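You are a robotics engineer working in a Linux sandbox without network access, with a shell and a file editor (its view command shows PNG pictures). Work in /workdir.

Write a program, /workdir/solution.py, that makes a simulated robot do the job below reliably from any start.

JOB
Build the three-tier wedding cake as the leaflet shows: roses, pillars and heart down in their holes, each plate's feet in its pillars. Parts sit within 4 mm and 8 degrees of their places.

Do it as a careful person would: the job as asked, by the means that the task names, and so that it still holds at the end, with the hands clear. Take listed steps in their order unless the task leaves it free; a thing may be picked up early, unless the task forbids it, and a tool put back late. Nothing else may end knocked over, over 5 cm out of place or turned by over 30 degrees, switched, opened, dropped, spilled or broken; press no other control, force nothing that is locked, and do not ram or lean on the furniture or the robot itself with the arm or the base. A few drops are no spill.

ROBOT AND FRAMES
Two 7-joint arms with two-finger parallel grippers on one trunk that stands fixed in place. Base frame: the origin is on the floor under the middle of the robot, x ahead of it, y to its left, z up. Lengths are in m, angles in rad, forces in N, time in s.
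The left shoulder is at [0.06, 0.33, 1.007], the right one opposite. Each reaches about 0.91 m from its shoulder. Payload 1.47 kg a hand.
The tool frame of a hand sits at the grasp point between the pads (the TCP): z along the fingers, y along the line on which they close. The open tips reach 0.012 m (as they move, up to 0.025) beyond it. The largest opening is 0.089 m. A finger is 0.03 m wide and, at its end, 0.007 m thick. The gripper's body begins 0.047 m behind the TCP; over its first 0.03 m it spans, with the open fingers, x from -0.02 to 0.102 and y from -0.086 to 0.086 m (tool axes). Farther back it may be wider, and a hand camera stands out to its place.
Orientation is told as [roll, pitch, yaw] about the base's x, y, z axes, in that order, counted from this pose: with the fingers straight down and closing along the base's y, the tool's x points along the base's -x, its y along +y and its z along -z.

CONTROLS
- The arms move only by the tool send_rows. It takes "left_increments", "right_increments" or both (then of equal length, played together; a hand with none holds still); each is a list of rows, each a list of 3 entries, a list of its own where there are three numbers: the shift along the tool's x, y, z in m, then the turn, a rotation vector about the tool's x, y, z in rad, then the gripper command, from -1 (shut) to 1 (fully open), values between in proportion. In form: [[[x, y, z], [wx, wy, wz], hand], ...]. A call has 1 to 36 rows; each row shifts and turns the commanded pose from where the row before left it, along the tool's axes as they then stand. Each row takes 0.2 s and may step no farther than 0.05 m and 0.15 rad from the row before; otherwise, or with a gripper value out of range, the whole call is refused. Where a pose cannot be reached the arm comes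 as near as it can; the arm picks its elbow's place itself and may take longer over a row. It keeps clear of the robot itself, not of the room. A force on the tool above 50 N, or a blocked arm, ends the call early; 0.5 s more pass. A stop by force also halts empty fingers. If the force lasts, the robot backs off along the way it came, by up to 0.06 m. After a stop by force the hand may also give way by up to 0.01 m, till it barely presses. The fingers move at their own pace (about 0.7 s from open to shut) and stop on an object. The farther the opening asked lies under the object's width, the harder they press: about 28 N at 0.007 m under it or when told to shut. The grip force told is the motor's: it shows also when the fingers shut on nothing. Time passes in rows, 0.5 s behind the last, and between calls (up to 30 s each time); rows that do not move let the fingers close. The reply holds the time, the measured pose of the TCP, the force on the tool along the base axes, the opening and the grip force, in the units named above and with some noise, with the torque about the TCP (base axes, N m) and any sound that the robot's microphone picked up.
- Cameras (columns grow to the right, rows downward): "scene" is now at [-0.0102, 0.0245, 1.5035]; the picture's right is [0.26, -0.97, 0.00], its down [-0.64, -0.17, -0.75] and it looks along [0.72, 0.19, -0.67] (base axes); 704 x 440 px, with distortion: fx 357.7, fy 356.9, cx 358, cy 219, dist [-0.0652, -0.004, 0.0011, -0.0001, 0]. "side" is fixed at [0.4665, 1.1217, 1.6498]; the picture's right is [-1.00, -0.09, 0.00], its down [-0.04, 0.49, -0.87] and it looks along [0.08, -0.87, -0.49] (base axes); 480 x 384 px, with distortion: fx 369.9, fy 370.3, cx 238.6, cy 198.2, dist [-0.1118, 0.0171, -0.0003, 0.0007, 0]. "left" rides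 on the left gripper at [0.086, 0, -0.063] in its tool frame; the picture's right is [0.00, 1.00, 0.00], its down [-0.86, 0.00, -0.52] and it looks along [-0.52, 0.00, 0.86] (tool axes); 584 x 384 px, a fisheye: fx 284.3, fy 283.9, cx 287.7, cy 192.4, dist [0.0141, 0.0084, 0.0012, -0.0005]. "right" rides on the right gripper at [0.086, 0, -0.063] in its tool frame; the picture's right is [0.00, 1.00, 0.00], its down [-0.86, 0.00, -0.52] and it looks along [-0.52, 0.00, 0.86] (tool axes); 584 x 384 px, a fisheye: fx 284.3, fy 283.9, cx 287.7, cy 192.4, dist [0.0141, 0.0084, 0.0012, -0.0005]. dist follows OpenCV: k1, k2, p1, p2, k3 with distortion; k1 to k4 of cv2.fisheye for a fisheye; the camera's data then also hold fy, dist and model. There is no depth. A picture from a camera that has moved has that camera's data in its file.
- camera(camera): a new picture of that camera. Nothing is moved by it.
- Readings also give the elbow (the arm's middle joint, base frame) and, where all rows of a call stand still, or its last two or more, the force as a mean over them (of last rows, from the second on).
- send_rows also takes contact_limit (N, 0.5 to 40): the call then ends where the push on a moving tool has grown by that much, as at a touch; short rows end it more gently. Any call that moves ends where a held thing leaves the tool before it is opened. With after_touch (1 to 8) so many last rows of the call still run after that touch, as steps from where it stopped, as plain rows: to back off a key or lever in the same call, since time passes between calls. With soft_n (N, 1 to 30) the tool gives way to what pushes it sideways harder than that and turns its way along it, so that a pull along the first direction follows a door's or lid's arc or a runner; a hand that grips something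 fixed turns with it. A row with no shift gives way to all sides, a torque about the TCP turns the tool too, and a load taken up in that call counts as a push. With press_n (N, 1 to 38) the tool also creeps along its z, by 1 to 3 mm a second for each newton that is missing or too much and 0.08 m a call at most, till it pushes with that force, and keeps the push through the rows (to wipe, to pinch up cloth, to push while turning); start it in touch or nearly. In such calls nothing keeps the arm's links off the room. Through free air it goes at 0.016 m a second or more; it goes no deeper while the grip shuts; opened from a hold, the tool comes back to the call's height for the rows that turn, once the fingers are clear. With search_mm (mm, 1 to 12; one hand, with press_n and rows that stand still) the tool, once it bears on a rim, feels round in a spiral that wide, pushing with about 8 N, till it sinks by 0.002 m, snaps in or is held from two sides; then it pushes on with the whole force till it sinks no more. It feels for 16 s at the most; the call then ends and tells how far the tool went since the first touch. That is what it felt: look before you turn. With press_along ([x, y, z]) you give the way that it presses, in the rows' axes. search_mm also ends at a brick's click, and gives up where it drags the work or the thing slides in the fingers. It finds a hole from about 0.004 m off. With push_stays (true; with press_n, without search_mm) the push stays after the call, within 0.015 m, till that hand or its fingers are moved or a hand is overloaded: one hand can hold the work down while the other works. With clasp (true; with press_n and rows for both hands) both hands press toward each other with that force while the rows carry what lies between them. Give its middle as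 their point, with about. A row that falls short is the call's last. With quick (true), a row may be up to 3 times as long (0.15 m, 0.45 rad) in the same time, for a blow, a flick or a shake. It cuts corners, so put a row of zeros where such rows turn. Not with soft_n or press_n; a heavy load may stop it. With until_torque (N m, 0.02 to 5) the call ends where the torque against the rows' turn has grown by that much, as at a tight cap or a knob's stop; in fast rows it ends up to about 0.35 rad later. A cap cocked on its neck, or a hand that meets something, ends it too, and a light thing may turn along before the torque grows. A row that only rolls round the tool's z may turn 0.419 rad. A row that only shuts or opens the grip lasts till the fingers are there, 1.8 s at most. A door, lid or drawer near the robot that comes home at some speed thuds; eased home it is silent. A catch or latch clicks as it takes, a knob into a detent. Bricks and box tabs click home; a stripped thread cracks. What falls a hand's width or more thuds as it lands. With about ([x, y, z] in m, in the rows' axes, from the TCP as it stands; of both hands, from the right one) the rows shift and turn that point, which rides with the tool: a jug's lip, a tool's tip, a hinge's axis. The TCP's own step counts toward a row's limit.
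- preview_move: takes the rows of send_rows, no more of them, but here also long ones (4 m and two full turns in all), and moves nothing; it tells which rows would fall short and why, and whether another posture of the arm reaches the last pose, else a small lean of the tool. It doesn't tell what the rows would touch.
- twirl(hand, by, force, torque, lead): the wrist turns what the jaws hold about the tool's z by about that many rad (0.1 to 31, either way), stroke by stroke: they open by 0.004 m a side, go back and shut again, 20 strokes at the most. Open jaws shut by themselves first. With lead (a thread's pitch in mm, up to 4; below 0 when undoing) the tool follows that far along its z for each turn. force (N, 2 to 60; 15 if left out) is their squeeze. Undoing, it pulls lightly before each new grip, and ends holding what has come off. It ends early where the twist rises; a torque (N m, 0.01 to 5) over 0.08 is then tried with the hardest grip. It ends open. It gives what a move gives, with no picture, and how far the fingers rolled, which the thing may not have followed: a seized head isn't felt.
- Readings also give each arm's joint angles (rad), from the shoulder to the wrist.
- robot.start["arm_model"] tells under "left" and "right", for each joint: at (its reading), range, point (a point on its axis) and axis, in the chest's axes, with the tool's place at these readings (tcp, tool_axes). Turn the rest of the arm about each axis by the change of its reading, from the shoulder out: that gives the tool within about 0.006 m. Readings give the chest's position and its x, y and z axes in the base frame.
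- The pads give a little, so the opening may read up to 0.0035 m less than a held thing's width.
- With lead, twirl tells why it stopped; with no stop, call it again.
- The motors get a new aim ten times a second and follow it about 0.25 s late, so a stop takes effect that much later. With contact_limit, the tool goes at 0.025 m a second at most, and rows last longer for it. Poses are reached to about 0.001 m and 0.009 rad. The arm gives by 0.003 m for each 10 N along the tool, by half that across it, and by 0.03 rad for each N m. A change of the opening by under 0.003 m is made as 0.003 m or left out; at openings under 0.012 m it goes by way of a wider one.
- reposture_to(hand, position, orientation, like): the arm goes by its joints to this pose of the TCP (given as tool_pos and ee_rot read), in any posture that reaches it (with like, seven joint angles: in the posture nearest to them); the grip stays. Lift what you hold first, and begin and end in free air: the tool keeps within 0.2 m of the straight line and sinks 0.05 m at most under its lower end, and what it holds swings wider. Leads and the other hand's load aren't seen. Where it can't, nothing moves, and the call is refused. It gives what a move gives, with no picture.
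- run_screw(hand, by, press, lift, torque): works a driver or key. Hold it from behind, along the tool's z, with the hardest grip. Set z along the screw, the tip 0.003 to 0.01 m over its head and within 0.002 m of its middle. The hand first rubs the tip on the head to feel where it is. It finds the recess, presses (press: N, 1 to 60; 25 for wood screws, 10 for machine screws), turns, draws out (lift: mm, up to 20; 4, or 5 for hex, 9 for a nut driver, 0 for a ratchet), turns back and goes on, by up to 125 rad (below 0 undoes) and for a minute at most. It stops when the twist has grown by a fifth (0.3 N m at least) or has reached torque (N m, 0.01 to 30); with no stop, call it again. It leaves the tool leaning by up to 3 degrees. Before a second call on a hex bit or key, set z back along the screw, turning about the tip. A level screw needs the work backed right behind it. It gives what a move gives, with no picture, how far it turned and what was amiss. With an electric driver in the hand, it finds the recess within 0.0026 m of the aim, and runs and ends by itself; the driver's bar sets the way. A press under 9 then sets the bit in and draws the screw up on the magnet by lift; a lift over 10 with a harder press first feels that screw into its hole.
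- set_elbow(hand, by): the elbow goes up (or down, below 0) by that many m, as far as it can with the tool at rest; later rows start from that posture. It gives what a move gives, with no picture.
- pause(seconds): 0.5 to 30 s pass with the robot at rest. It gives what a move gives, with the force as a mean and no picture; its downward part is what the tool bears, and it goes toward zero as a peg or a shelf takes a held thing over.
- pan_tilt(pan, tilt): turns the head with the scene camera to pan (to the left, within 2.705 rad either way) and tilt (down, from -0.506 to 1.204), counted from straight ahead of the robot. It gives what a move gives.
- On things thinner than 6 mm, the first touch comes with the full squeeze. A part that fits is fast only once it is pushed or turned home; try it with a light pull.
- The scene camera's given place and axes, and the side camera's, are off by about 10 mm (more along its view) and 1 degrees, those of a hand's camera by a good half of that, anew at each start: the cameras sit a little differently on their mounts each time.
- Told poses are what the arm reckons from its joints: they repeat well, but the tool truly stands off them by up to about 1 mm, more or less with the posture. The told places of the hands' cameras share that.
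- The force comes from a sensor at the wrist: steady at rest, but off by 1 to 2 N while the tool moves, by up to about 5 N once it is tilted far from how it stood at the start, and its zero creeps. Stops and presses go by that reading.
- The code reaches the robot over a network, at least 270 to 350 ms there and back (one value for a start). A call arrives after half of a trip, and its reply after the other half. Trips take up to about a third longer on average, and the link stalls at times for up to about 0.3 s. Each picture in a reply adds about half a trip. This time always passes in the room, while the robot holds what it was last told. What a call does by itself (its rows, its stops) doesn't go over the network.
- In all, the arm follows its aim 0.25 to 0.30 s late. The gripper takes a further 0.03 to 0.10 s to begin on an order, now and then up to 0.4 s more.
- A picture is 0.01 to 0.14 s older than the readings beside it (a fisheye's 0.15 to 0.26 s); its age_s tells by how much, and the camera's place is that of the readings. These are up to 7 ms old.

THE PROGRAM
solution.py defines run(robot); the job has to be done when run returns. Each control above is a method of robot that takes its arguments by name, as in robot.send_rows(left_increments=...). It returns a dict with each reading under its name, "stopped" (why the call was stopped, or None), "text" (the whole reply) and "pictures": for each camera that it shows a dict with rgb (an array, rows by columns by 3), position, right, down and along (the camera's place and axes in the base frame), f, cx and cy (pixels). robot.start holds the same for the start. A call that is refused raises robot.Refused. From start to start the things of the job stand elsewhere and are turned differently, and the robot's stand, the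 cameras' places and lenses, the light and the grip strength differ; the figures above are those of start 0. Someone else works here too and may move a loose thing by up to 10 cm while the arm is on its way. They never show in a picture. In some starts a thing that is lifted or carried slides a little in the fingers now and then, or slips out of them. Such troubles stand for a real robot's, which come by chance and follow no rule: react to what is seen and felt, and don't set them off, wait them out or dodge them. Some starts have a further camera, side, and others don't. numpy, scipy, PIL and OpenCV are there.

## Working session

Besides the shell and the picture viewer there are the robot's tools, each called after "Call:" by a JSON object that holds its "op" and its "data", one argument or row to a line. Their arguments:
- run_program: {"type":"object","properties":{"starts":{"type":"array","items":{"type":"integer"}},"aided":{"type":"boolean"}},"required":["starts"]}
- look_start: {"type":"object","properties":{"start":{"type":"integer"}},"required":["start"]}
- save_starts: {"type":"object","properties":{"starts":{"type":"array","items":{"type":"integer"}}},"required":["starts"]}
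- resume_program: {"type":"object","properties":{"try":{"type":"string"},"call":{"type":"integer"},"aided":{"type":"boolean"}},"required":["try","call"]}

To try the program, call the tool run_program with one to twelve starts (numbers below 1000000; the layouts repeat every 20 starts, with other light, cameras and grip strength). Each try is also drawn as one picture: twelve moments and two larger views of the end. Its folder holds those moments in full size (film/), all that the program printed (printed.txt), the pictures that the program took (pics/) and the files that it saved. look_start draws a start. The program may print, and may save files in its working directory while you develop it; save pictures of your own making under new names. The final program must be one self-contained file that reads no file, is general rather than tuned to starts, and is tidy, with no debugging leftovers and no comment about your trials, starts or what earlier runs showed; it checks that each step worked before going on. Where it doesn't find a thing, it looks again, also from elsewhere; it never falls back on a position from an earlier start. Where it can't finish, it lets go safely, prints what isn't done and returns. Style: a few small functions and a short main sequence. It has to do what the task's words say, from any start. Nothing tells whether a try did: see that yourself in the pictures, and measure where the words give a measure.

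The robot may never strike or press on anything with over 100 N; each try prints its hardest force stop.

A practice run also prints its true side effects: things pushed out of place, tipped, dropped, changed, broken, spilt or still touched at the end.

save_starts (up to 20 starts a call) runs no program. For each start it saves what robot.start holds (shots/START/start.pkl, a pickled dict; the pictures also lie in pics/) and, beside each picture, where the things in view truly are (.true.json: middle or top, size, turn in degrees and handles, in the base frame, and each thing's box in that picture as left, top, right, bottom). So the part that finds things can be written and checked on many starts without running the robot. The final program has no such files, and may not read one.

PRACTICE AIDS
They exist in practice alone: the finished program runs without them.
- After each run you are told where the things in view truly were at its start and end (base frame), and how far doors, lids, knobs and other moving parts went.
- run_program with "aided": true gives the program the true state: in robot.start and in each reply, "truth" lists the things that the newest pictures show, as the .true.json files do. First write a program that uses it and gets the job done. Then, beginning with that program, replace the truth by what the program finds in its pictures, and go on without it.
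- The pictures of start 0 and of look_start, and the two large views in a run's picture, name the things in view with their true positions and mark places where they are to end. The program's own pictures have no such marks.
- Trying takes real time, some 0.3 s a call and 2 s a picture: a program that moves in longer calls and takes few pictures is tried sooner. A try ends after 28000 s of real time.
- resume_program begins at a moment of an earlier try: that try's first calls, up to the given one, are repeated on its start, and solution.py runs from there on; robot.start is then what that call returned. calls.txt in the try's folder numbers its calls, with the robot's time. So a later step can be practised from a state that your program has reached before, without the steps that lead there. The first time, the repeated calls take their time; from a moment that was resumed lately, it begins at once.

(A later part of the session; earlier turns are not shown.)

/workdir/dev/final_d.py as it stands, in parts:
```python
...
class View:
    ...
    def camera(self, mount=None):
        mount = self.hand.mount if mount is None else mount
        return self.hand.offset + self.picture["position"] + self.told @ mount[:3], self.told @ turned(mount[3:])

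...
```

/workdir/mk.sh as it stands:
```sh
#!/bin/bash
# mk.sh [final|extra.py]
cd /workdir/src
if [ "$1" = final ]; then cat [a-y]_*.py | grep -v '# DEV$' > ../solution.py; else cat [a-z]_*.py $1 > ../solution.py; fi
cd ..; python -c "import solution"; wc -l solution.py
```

```bash
cd /workdir && sed -E 's/ +/ /g' runs/077_start186240/log.txt | cut -c1-215; echo; echo "---- 071"; awk '/=== peg heart/{n++} n==1' runs/071_start186240/log.txt | sed -E 's/ +/ /g' | cut -c1-170
```

```text
CHECKPOINT pink rose 747.8
CHECKPOINT long pillar 747.8
CHECKPOINT yellow rose 747.8
CHECKPOINT short pillar 747.8
=== peg heart [ 0.6955 -0.1095 0.7622] -> [0.7777 0.0554 1.0502]
plan right [57. 0. -0.1035] [22.4, 22.4]
left reposture [0.66 0.4704 0.939 ] err [ 0. 0.4 -0.2257] q [-0.38 0.32 0.12 2.35 -0.12 -0.58 0.02] dq 0.02 gap 0.0 t 749.8 
left rows 1 at [0.6602 0.4697 0.9392] err [ 0.2 -0.3 -0.0257] q [-0.38 0.32 0.12 2.35 -0.11 -0.58 0.02] F [0.8 1.7 0. ] gap 0.0 t 750.9 G 22.5 
right rows 2 at [ 0.7444 -0.1051 0.9937] err [-0.2873 -0.5106 0. ] q [-0.69 1.83 1.79 1.95 0.23 -0.67 -0.48] F [-0.2 -0.1 -0.1] gap 0.0141 t 753.0 G 0.2 
right reposture [ 0.7114 -0.1043 0.9682] err [ 0.1967 -0.396 -0.6878] q [-0.64 1.03 1.26 2.08 0.22 -0.7 -0. ] dq 0.04 gap 0.0141 t 755.0 
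right reposture [ 0.6778 -0.1034 0.9442] err [ 0.0806 -0.1815 0.1243] q [ 0.11 0.44 0.34 2.18 0.29 -0.57 0.28] dq 0.01 gap 0.0141 t 757.1 
right reposture [ 0.644 -0.1023 0.9189] err [-0.2355 0.2331 -0.3635] q [ 1.43 0.66 -1.01 2.26 0.26 -0.32 0.49] dq 0.03 gap 0.0141 t 759.7 
right rows 3 at [ 0.7046 -0.1017 0.8541] err [ 0.3645 0.8331 -0.1635] q [ 1.11 0.87 -0.78 2.01 0.21 -0.38 0.57] F [-0.2 0.7 0.4] gap 0.0141 t 761.1 G 0.0 
right rows 1 at [ 0.7043 -0.1023 0.8539] err [-0.1177 -0.1835 -0.2818] q [ 1.11 0.86 -0.78 2.02 0.21 -0.38 0.57] F [-0.3 0.2 0. ] gap 0.0605 t 762.5 G 0.2 
 picture 1 right
blob heart 0.2008 [1.0628 1.5091 0. ]
right rows 10 at [ 0.6879 -0.1011 0.8075] err [-0.1985 -0.2719 -0.7635] q [ 1.48 1.48 -1.26 1.66 0.53 0.55 1.2 ] F [-0.3 0.2 0.3] gap 0.0605 t 766.0 G 0.0 
right rows 1 at [ 0.6879 -0.1011 0.8078] err [-0.0993 -0.136 -0.0818] q [ 1.48 1.48 -1.26 1.66 0.53 0.55 1.2 ] F [-0.3 0.1 0.2] gap 0.0525 t 767.7 G 28.1 
 picture 2 right
right rows 4 at [ 0.6877 -0.102 0.8402] err [-0.2993 -1.036 0.3182] q [ 1.5 1.42 -1.3 1.68 0.51 0.57 1.17] F [-0.1 0.3 0. ] gap 0.0525 t 769.8 G 27.7 
right rows 2 at [ 0.6412 -0.0629 0.8693] err [-0.3301 0.444 -0.7409] q [ 1.66 1.38 -1.35 1.74 0.48 0.67 1.2 ] F [-0.5 0.3 -0.2] gap 0.0525 t 771.4 G 28.2 
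right reposture [0.6313 0.0555 1.1284] err [-0.4251 -0.0995 0.5882] q [ 1.75 0.61 -1.32 1.71 -0.05 0.43 0.79] dq 0.01 gap 0.0525 t 773.2 
right rows 2 at [0.6911 0.0555 1.1278] err [-0.625 0.0088 -0.0118] q [ 1.44 0.68 -1.11 1.48 0.03 0.45 0.7 ] F [-0.5 0.2 0. ] gap 0.0525 t 774.5 G 27.6 
 picture 3 right
refresh 1 [ 2.0655 -8.6289 0.0105] -0.1035 [-0. 0.]
right rows 6 at [0.7689 0.046 1.1208] err [ 0.1096 -0.7268 -0.0223] q [ 1.09 0.83 -0.91 1.13 0.13 0.52 0.6 ] F [-0.4 0.1 0.1] gap 0.0521 t 777.0 G 26.8 
try [ 0. -0. 0.]
right rows 18 at [0.7688 0.0462 1.1122] err [ 0.0096 -0.5268 17.3777] q [ 1.09 0.83 -0.91 1.15 0.12 0.5 0.61] F [-0.4 0. 0.6] gap 0.0521 t 779.6 G 27.1 stopped in row 9 (right hand): the force on the tool changed by
probe heart [0. 0. 0.] short 16.3777 [ 0. -0.1 0.5]
right rows 1 at [0.7688 0.0462 1.1122] err [-0.0271 -0.2238 -0.0039] q [ 1.09 0.83 -0.91 1.15 0.12 0.5 0.61] F [-0.4 -0.1 0.6] gap 0.0521 t 780.6 G 27.5 
right rows 12 at [0.7684 0.0464 1.112 ] err [-0.3904 -0.2668 17.1777] q [ 1.1 0.83 -0.91 1.16 0.12 0.49 0.61] F [-0.2 -0.3 1. ] gap 0.0521 t 782.3 G 27.1 stopped in row 5 (right hand): the force on the tool changed 
probe heart [ 0. -0.06 0. ] short 16.1777 [ 0.2 -0.4 0.9]
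right rows 3 at [0.7693 0.0438 1.1207] err [ 0.5096 0.0732 -0.1223] q [ 1.08 0.82 -0.9 1.13 0.12 0.52 0.6 ] F [-0.4 0.2 -0.2] gap 0.0521 t 783.7 G 27.7 
try [ 0. -3. 0.]
right rows 18 at [0.7696 0.0437 1.0942] err [ 0.8096 -0.0268 -0.6223] q [ 1.1 0.84 -0.9 1.2 0.12 0.46 0.62] F [0.2 0.1 0.1] gap 0.0521 t 788.2 G 27.1 
probe heart [0. 0. 0.] short -1.6223 [ 0.6 -0.1 0.3]
right rows 1 at [0.7696 0.0437 1.0955] err [ 0.8096 -0.0268 0.6777] q [ 1.1 0.84 -0.9 1.2 0.12 0.46 0.62] F [-0.2 0.3 -0.1] gap 0.0609 t 789.4 G 0.1 
right rows 5 at [0.7693 0.0469 1.1424] err [0.5817 0.173 0.1259] q [ 1.05 0.82 -0.88 1.05 0.12 0.59 0.59] F [-0.1 0.1 0.4] gap 0.0609 t 791.3 G 0.0 
 picture 4 right
blob heart 0.1534 [ 3.2168 0.3342 -0. ]
CHECKPOINT heart 791.3
left rows 1 at [0.6602 0.4697 0.9391] err [ 0.1 -0.15 -0.1128] q [-0.38 0.32 0.12 2.35 -0.11 -0.58 0.02] F [0.5 2. 0. ] gap 0.0101 t 793.0 G 0.0 
right rows 1 at [0.7692 0.0469 1.1423] err [ 0.1909 0.0865 -0.037 ] q [ 1.05 0.82 -0.88 1.05 0.12 0.59 0.59] F [-0.3 -0.2 0.2] gap 0.0708 t 794.2 G 0.0 
right rows 4 at [0.7355 0.0458 1.1636] err [-0.0025 -1.1133 -0.5842] q [ 1.19 0.71 -0.96 1.21 0.05 0.58 0.62] F [-0.3 0.2 0. ] gap 0.0708 t 795.8 G 0.0 
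right rows 2 at [0.6756 0.0471 1.1645] err [0.0985 0.5822 0.6079] q [ 1.49 0.58 -1.13 1.49 -0.08 0.52 0.73] F [-0.4 0.5 0.2] gap 0.0708 t 797.4 G 0.1 
right reposture [ 0.6006 -0.4593 0.9689] err [-0.2812 0.2958 -0.3635] q [-0.29 0.1 -0.03 2.57 -0.23 -0.58 0.13] dq 0.09 gap 0.0708 t 800.5 
right rows 2 at [ 0.66 -0.4705 0.9391] err [ 0.0303 -0.4853 -0.1635] q [-0.33 0.33 0.05 2.35 -0.16 -0.59 0.06] F [-0.1 0. -0.1] gap 0.0708 t 801.7 G 0.0 

---- 071
=== peg heart [ 0.6955 -0.1095 0.7622] -> [0.7777 0.0554 1.0502]
plan right [57. 0. -0.1035] [22.4, 22.4]
left reposture [0.6599 0.4703 0.939 ] err [-0.1 0.3 -0.2257] q [-0.35 0.33 0.08 2.35 -0.16 -0.59 0.05] dq 0.06 gap 0.0 t 751.8 
left rows 1 at [0.6599 0.4704 0.9387] err [-0.1 0.4 -0.5257] q [-0.35 0.33 0.07 2.35 -0.15 -0.59 0.05] F [0.8 2.1 0.1] gap 0.0 t 752.9 G 20.1 
right rows 2 at [ 0.7448 -0.105 0.9944] err [ 0.541 -0.5954 0.6084] q [-0.68 1.83 1.79 1.94 0.23 -0.67 -0.5 ] F [ 0. 0.1 -0.4] gap 0.0141 t 754.9 G 0.0 
right reposture [ 0.711 -0.104 0.9695] err [ 0.0822 -0.2192 0.5511] q [-0.64 1.02 1.25 2.08 0.22 -0.7 0.01] dq 0.05 gap 0.0141 t 756.8 
right reposture [ 0.6773 -0.1035 0.9448] err [-0.2766 -0.3431 0.6938] q [ 0.13 0.44 0.33 2.19 0.3 -0.58 0.28] dq 0.01 gap 0.0141 t 758.9 
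right reposture [ 0.6444 -0.1025 0.9195] err [0.1645 0.0331 0.2365] q [ 1.43 0.66 -1.01 2.25 0.27 -0.32 0.48] dq 0.04 gap 0.0141 t 761.4 
right rows 3 at [ 0.7049 -0.1022 0.8539] err [ 0.6645 0.3331 -0.3635] q [ 1.11 0.86 -0.77 2.01 0.22 -0.38 0.56] F [-0.2 0.1 0.2] gap 0.0141 t 762.8 G 0.1 
right rows 1 at [ 0.7045 -0.1029 0.8541] err [-0.0677 -0.5335 0.0182] q [ 1.11 0.86 -0.77 2.01 0.21 -0.38 0.56] F [-0.4 0.1 0.4] gap 0.0605 t 764.2 G 0.0 
 picture 105 right
blob heart 0.2015 [0.6746 1.4792 0. ]
right rows 10 at [ 0.6874 -0.101 0.8078] err [-0.3169 -0.1886 -0.4635] q [ 1.48 1.48 -1.27 1.66 0.54 0.55 1.2 ] F [0. 0.1 0.3] gap 0.0605 t 767.5 G 0.1 
right rows 1 at [ 0.6874 -0.1011 0.8083] err [-0.1585 -0.1943 0.2682] q [ 1.48 1.48 -1.27 1.66 0.54 0.55 1.2 ] F [-0.4 0.2 0.5] gap 0.0525 t 769.3 G 27.9 
 picture 106 right
right rows 4 at [ 0.6874 -0.101 0.8403] err [-0.1585 -0.0943 0.2682] q [ 1.5 1.43 -1.3 1.67 0.52 0.58 1.17] F [-0.5 0.3 -0.3] gap 0.0525 t 771.4 G 27.8 
right rows 2 at [ 0.6411 -0.0627 0.8699] err [-0.0673 0.1057 -0.2659] q [ 1.66 1.39 -1.36 1.74 0.49 0.67 1.2 ] F [-0.3 0.5 0.2] gap 0.0525 t 772.9 G 27.6 
right reposture [0.6318 0.0556 1.1289] err [0.2925 0.0001 0.6204] q [ 1.75 0.61 -1.33 1.7 -0.05 0.43 0.79] dq 0.01 gap 0.0525 t 774.9 
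right rows 2 at [0.6913 0.056 1.1284] err [-0.2074 0.5084 0.1204] q [ 1.44 0.68 -1.12 1.48 0.03 0.46 0.7 ] F [-0.3 0.7 0.1] gap 0.0525 t 776.2 G 27.5 
 picture 107 right
refresh 1 [ 0.2484 -0.5696 0.0011] -0.1035 [-0. 0.]
right rows 6 at [0.7666 0.0545 1.1213] err [-0.1557 -0.2866 0.0193] q [ 1.09 0.84 -0.91 1.1 0.13 0.54 0.61] F [-0.4 0.3 -0.4] gap 0.0525 t 778.7 G 28.0 
try [ 0. -0. 0.]
right rows 18 at [0.7669 0.0546 1.095 ] err [ 0.1443 -0.1866 -0.2807] q [ 1.1 0.86 -0.91 1.16 0.12 0.49 0.63] F [0.1 0.1 0. ] gap 0.0525 t 783.1 G 28.5 
probe heart [0. 0. 0.] short -1.2807 [ 0.5 -0.2 0.4]
right rows 1 at [0.767 0.0545 1.0951] err [ 0.2443 -0.2866 -0.1807] q [ 1.1 0.86 -0.91 1.16 0.12 0.49 0.63] F [-0.3 0.2 -0.2] gap 0.0609 t 784.3 G 0.1 
right rows 6 at [0.7875 0.061 1.1417] err [ 0.8204 -0.7323 -0.5647] q [ 0.92 0.95 -0.84 0.78 0.15 0.72 0.6 ] F [-0.4 0.1 0. ] gap 0.0609 t 786.4 G 0.0 
 picture 108 right
blob heart 0.1691 [ 0.6293 -0.1759 0. ]
CHECKPOINT heart 786.4
left rows 1 at [0.6599 0.4705 0.9388] err [-0.05 0.3 -0.1628] q [-0.35 0.33 0.07 2.35 -0.15 -0.59 0.05] F [ 0.6 2. -0.1] gap 0.0101 t 788.1 G 0.1 
right rows 1 at [0.7873 0.0612 1.1421] err [ 0.2102 -0.1661 0.1177] q [ 0.92 0.94 -0.84 0.78 0.15 0.71 0.6 ] F [-0.6 0. 0.1] gap 0.0708 t 789.3 G 0.0 
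right rows 4 at [0.7536 0.0612 1.1644] err [-0.0488 -0.326 0.4706] q [ 1.08 0.81 -0.9 1. 0.1 0.67 0.61] F [0.2 0.4 0.1] gap 0.0708 t 790.9 G 0.1 
right rows 2 at [0.6938 0.0613 1.1643] err [ 0.175 -0.341 0.1353] q [ 1.39 0.66 -1.08 1.35 0.02 0.57 0.68] F [-0.4 0. -0.3] gap 0.0708 t 792.5 G 0.0 
right reposture [ 0.6006 -0.4602 1.0041] err [-0.2812 -0.6042 -0.1635] q [ 0.01 -0. -0.34 2.55 -0.3 -0.47 0.19] dq 0.27 gap 0.0708 t 795.6 
right rows 3 at [ 0.66 -0.4699 0.9399] err [0.0303 0.1147 0.6365] q [-0.03 0.34 -0.31 2.34 -0.31 -0.61 0.27] F [-0.4 0.1 0.5] gap 0.0708 t 797.0 G 0.1 
```

View /workdir/runs/077_start186240/film.png

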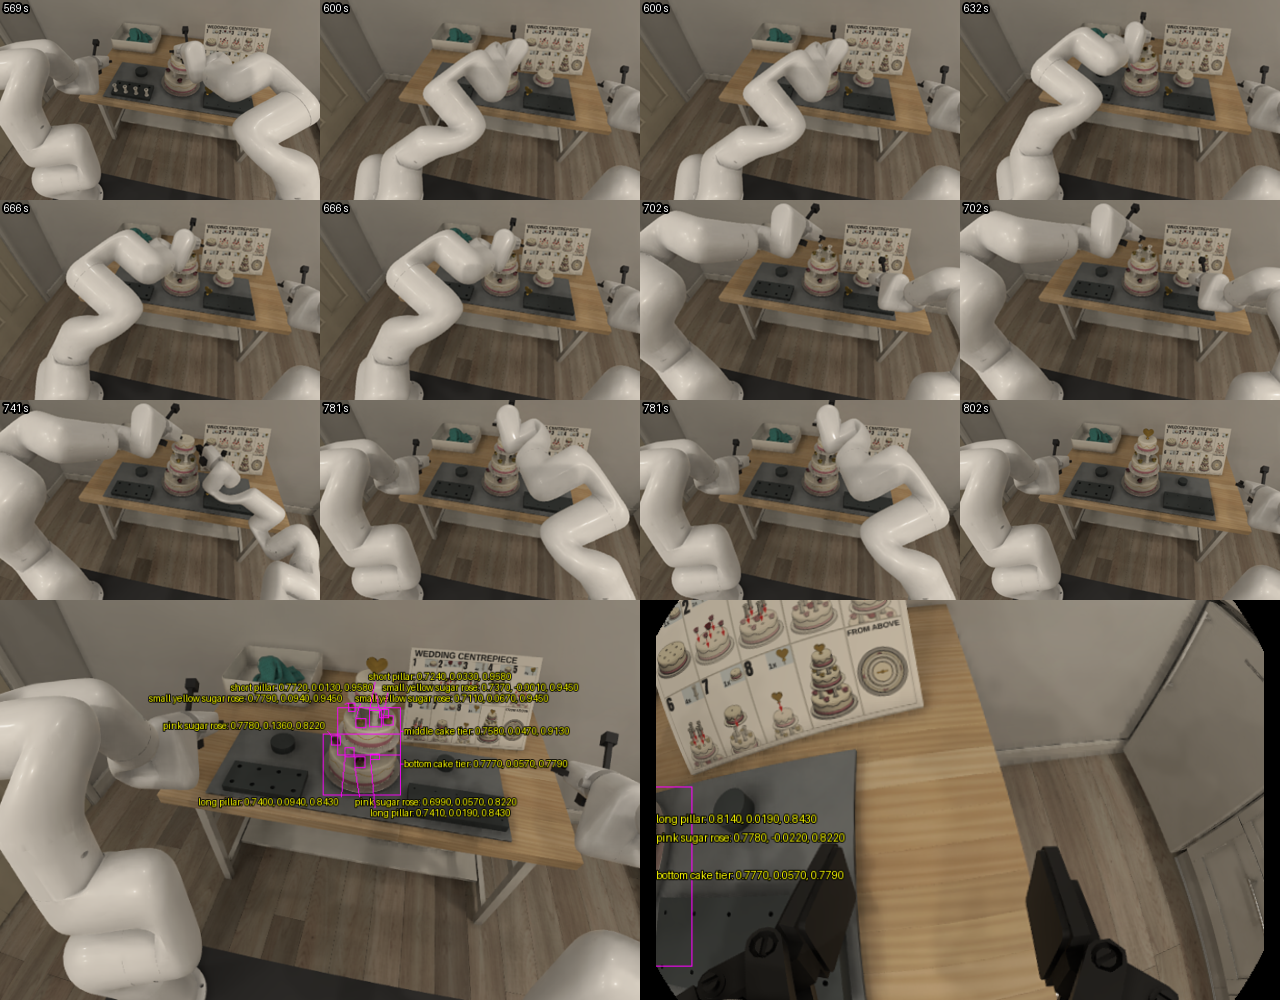

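```bash
cd /workdir && tail -36 runs/077_start186240/calls.txt | awk '{printf "%s:%s:%s  ", $1,$2,$4} END {print ""}'; cat > src/x19.py <<'E'
def run(robot):
    s = robot.start
    print("clock", s["clock"], "R", s["right_tool_pos"], s["right_joint angles"], "elbow", s["right_elbow"], [l for l in s.get("text", "").splitlines() if "sound" in l or "thud" in l or "heard" in l])
    for t in robot.camera(camera="scene").get("truth", []):
        if "tier" in t["name"]: print(t["name"], t["centre"], t["yaw"], t.get("tilt"))
E
./mk.sh x19.py
```

```text
428:743.6:camera  429:746.0:send_rows  430:746.4:camera  431:747.8:pause  432:749.8:reposture_to  433:750.9:send_rows  434:753.0:send_rows  435:755.0:reposture_to  436:757.1:reposture_to  437:759.7:reposture_to  438:761.1:send_rows  439:762.5:send_rows  440:762.8:camera  441:766.0:send_rows  442:767.7:send_rows  443:768.0:camera  444:769.8:send_rows  445:771.4:send_rows  446:773.2:reposture_to  447:774.5:send_rows  448:774.8:camera  449:777.0:send_rows  450:779.6:send_rows  451:780.6:send_rows  452:782.3:send_rows  453:783.7:send_rows  454:788.2:send_rows  455:789.4:send_rows  456:791.3:send_rows  457:791.5:camera  458:793.0:send_rows  459:794.2:send_rows  460:795.8:send_rows  461:797.4:send_rows  462:800.5:reposture_to  463:801.7:send_rows  
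1397 solution.py
```

Call:
{"op": "resume_program", "data": {
  "try": "077_start186240",
  "call": 445,
  "aided": true
}}

```text
start 186240: the program ran to its end; ended at 774 s after 1 calls; force stops 0; side effects: heart topper is still touched; picture: runs/078_start186240/film.png
truly, at the start (base frame, m): bottom cake tier middle [0.777, 0.056, 0.779], turned -90.0 degrees; pink sugar rose middle [0.626, -0.348, 0.762], turned -90.0 degrees; pink sugar rose middle [0.626, -0.288, 0.762], turned -90.0 degrees; pink sugar rose middle [0.626, -0.228, 0.762], turned -90.0 degrees; pink sugar rose middle [0.627, -0.168, 0.762], turned -90.0 degrees; large red sugar rose middle [0.627, -0.108, 0.765], turned -90.0 degrees; long pillar middle [0.683, 0.232, 0.783], turned -90.0 degrees; long pillar middle [0.683, 0.294, 0.783], turned -90.0 degrees; long pillar middle [0.683, 0.356, 0.783], turned -90.0 degrees; long pillar middle [0.683, 0.418, 0.783], turned -90.0 degrees; middle cake tier middle [0.823, 0.321, 0.79], turned -90.0 degrees; small yellow sugar rose middle [0.696, -0.348, 0.76], turned -90.0 degrees; small yellow sugar rose middle [0.696, -0.288, 0.76], turned -90.0 degrees; small yellow sugar rose middle [0.696, -0.228, 0.76], turned -90.0 degrees; small yellow sugar rose middle [0.697, -0.168, 0.76], turned -90.0 degrees; short pillar middle [0.618, 0.232, 0.773], turned -90.0 degrees
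truly, at the end (base frame, m): bottom cake tier middle [0.777, 0.056, 0.779], turned -90.0 degrees; pink sugar rose middle [0.699, 0.057, 0.822], turned -90.0 degrees; pink sugar rose middle [0.778, -0.022, 0.822], turned -91.0 degrees; pink sugar rose middle [0.778, 0.136, 0.822], turned -91.0 degrees; pink sugar rose middle [0.857, 0.057, 0.822], turned -90.0 degrees; large red sugar rose middle [0.778, 0.057, 0.825], turned -90.0 degrees; long pillar middle [0.814, 0.093, 0.843], turned -88.0 degrees; long pillar middle [0.74, 0.019, 0.843], turned -92.0 degrees; long pillar middle [0.739, 0.095, 0.843], turned -103.0 degrees; middle cake tier middle [0.756, 0.048, 0.913], turned -114.0 degrees; small yellow sugar rose middle [0.709, 0.068, 0.945], turned -118.0 degrees; small yellow sugar rose middle [0.735, -0.001, 0.945], turned -113.0 degrees; small yellow sugar rose middle [0.777, 0.095, 0.946], turned -112.0 degrees; short pillar middle [0.77, 0.014, 0.958], turned -128.0 degrees; short pillar middle [0.79, 0.06, 0.959], turned -125.0 degrees; short pillar middle [0.723, 0.034, 0.958], turned -98.0 degrees
clock 773.0 R [0.6422, -0.0626, 0.8688] [1.655, 1.382, -1.354, 1.742, 0.48, 0.668, 1.201] elbow [0.087, -0.037, 1.0507] []
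bottom cake tier [0.777, 0.056, 0.779] -90.0 0
middle cake tier [0.756, 0.048, 0.913] -114.0 1
```

Call:
{"op": "resume_program", "data": {
  "try": "077_start186240",
  "call": 461,
  "aided": true
}}

```text
start 186240: the program ran to its end; ended at 800 s after 1 calls; force stops 0; side effects: none; picture: runs/079_start186240/film.png
truly, at the start (base frame, m): bottom cake tier middle [0.777, 0.056, 0.779], turned -90.0 degrees; pink sugar rose middle [0.626, -0.348, 0.762], turned -90.0 degrees; pink sugar rose middle [0.626, -0.288, 0.762], turned -90.0 degrees; pink sugar rose middle [0.626, -0.228, 0.762], turned -90.0 degrees; pink sugar rose middle [0.627, -0.168, 0.762], turned -90.0 degrees; large red sugar rose middle [0.627, -0.108, 0.765], turned -90.0 degrees; long pillar middle [0.683, 0.232, 0.783], turned -90.0 degrees; long pillar middle [0.683, 0.294, 0.783], turned -90.0 degrees; long pillar middle [0.683, 0.356, 0.783], turned -90.0 degrees; long pillar middle [0.683, 0.418, 0.783], turned -90.0 degrees; middle cake tier middle [0.823, 0.321, 0.79], turned -90.0 degrees; small yellow sugar rose middle [0.696, -0.348, 0.76], turned -90.0 degrees; small yellow sugar rose middle [0.696, -0.288, 0.76], turned -90.0 degrees; small yellow sugar rose middle [0.696, -0.228, 0.76], turned -90.0 degrees; small yellow sugar rose middle [0.697, -0.168, 0.76], turned -90.0 degrees; short pillar middle [0.618, 0.232, 0.773], turned -90.0 degrees
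truly, at the end (base frame, m): bottom cake tier middle [0.777, 0.056, 0.779], turned -90.0 degrees; pink sugar rose middle [0.699, 0.057, 0.822], turned -90.0 degrees; pink sugar rose middle [0.778, 0.136, 0.822], turned -91.0 degrees; pink sugar rose middle [0.857, 0.057, 0.822], turned -90.0 degrees; large red sugar rose middle [0.778, 0.057, 0.825], turned -90.0 degrees; long pillar middle [0.814, 0.019, 0.843], turned -90.0 degrees; long pillar middle [0.814, 0.093, 0.843], turned -88.0 degrees; long pillar middle [0.741, 0.019, 0.843], turned -93.0 degrees; long pillar middle [0.74, 0.095, 0.843], turned -103.0 degrees; middle cake tier middle [0.757, 0.048, 0.913], turned -114.0 degrees; small yellow sugar rose middle [0.71, 0.068, 0.945], turned -119.0 degrees; small yellow sugar rose middle [0.736, -0.001, 0.945], turned -114.0 degrees; small yellow sugar rose middle [0.778, 0.095, 0.945], turned -112.0 degrees; short pillar middle [0.77, 0.013, 0.958], turned -128.0 degrees; short pillar middle [0.791, 0.06, 0.958], turned -125.0 degrees; short pillar middle [0.723, 0.034, 0.958], turned -99.0 degrees
clock 799.1 R [0.6762, 0.047, 1.1618] [1.491, 0.576, -1.127, 1.496, -0.084, 0.508, 0.733] elbow [0.122, -0.156, 1.2407] []
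bottom cake tier [0.777, 0.056, 0.779] -90.0 0
middle cake tier [0.757, 0.048, 0.913] -114.0 0
```

```bash
cd /workdir; ls; md5sum solution.py dev/final_d.py dev/final_c.py; wc -l src/*.py; cat x19.py 2>/dev/null || cat src/x19.py 2>/dev/null || find . -name 'x19.py' | head
```

```text
dev
log.txt
mk.sh
pics
runs
shots
solution.py
src
start0
cae31afa390212a9042bcb9112b02ee9  solution.py
4baeab2d321f38e74ebf4f8bc0eae8a9  dev/final_d.py
370e00a2d2fa36467f5d4ae2a41d680f  dev/final_c.py
   156 src/a_model.py
   251 src/b_hand.py
   323 src/c_sight.py
   297 src/d_work.py
   325 src/e_tier.py
    67 src/x1.py
    11 src/x10.py
    17 src/x11.py
    15 src/x12.py
    18 src/x13.py
    21 src/x14.py
    20 src/x15.py
    12 src/x16.py
    14 src/x17.py
     1 src/x18.py
     5 src/x19.py
    45 src/x2.py
    36 src/x20.py
     6 src/x21.py
     7 src/x22.py
    85 src/x3.py
    85 src/x4.py
    13 src/x5.py
    12 src/x6.py
    23 src/x7.py
    16 src/x8.py
    27 src/x9.py
    40 src/z_dev.py
  1948 total
def run(robot):
    s = robot.start
    print("clock", s["clock"], "R", s["right_tool_pos"], s["right_joint angles"], "elbow", s["right_elbow"], [l for l in s.get("text", "").splitlines() if "sound" in l or "thud" in l or "heard" in l])
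    for t in robot.camera(camera="scene").get("truth", []):
        if "tier" in t["name"]: print(t["name"], t["centre"], t["yaw"], t.get("tilt"))
```

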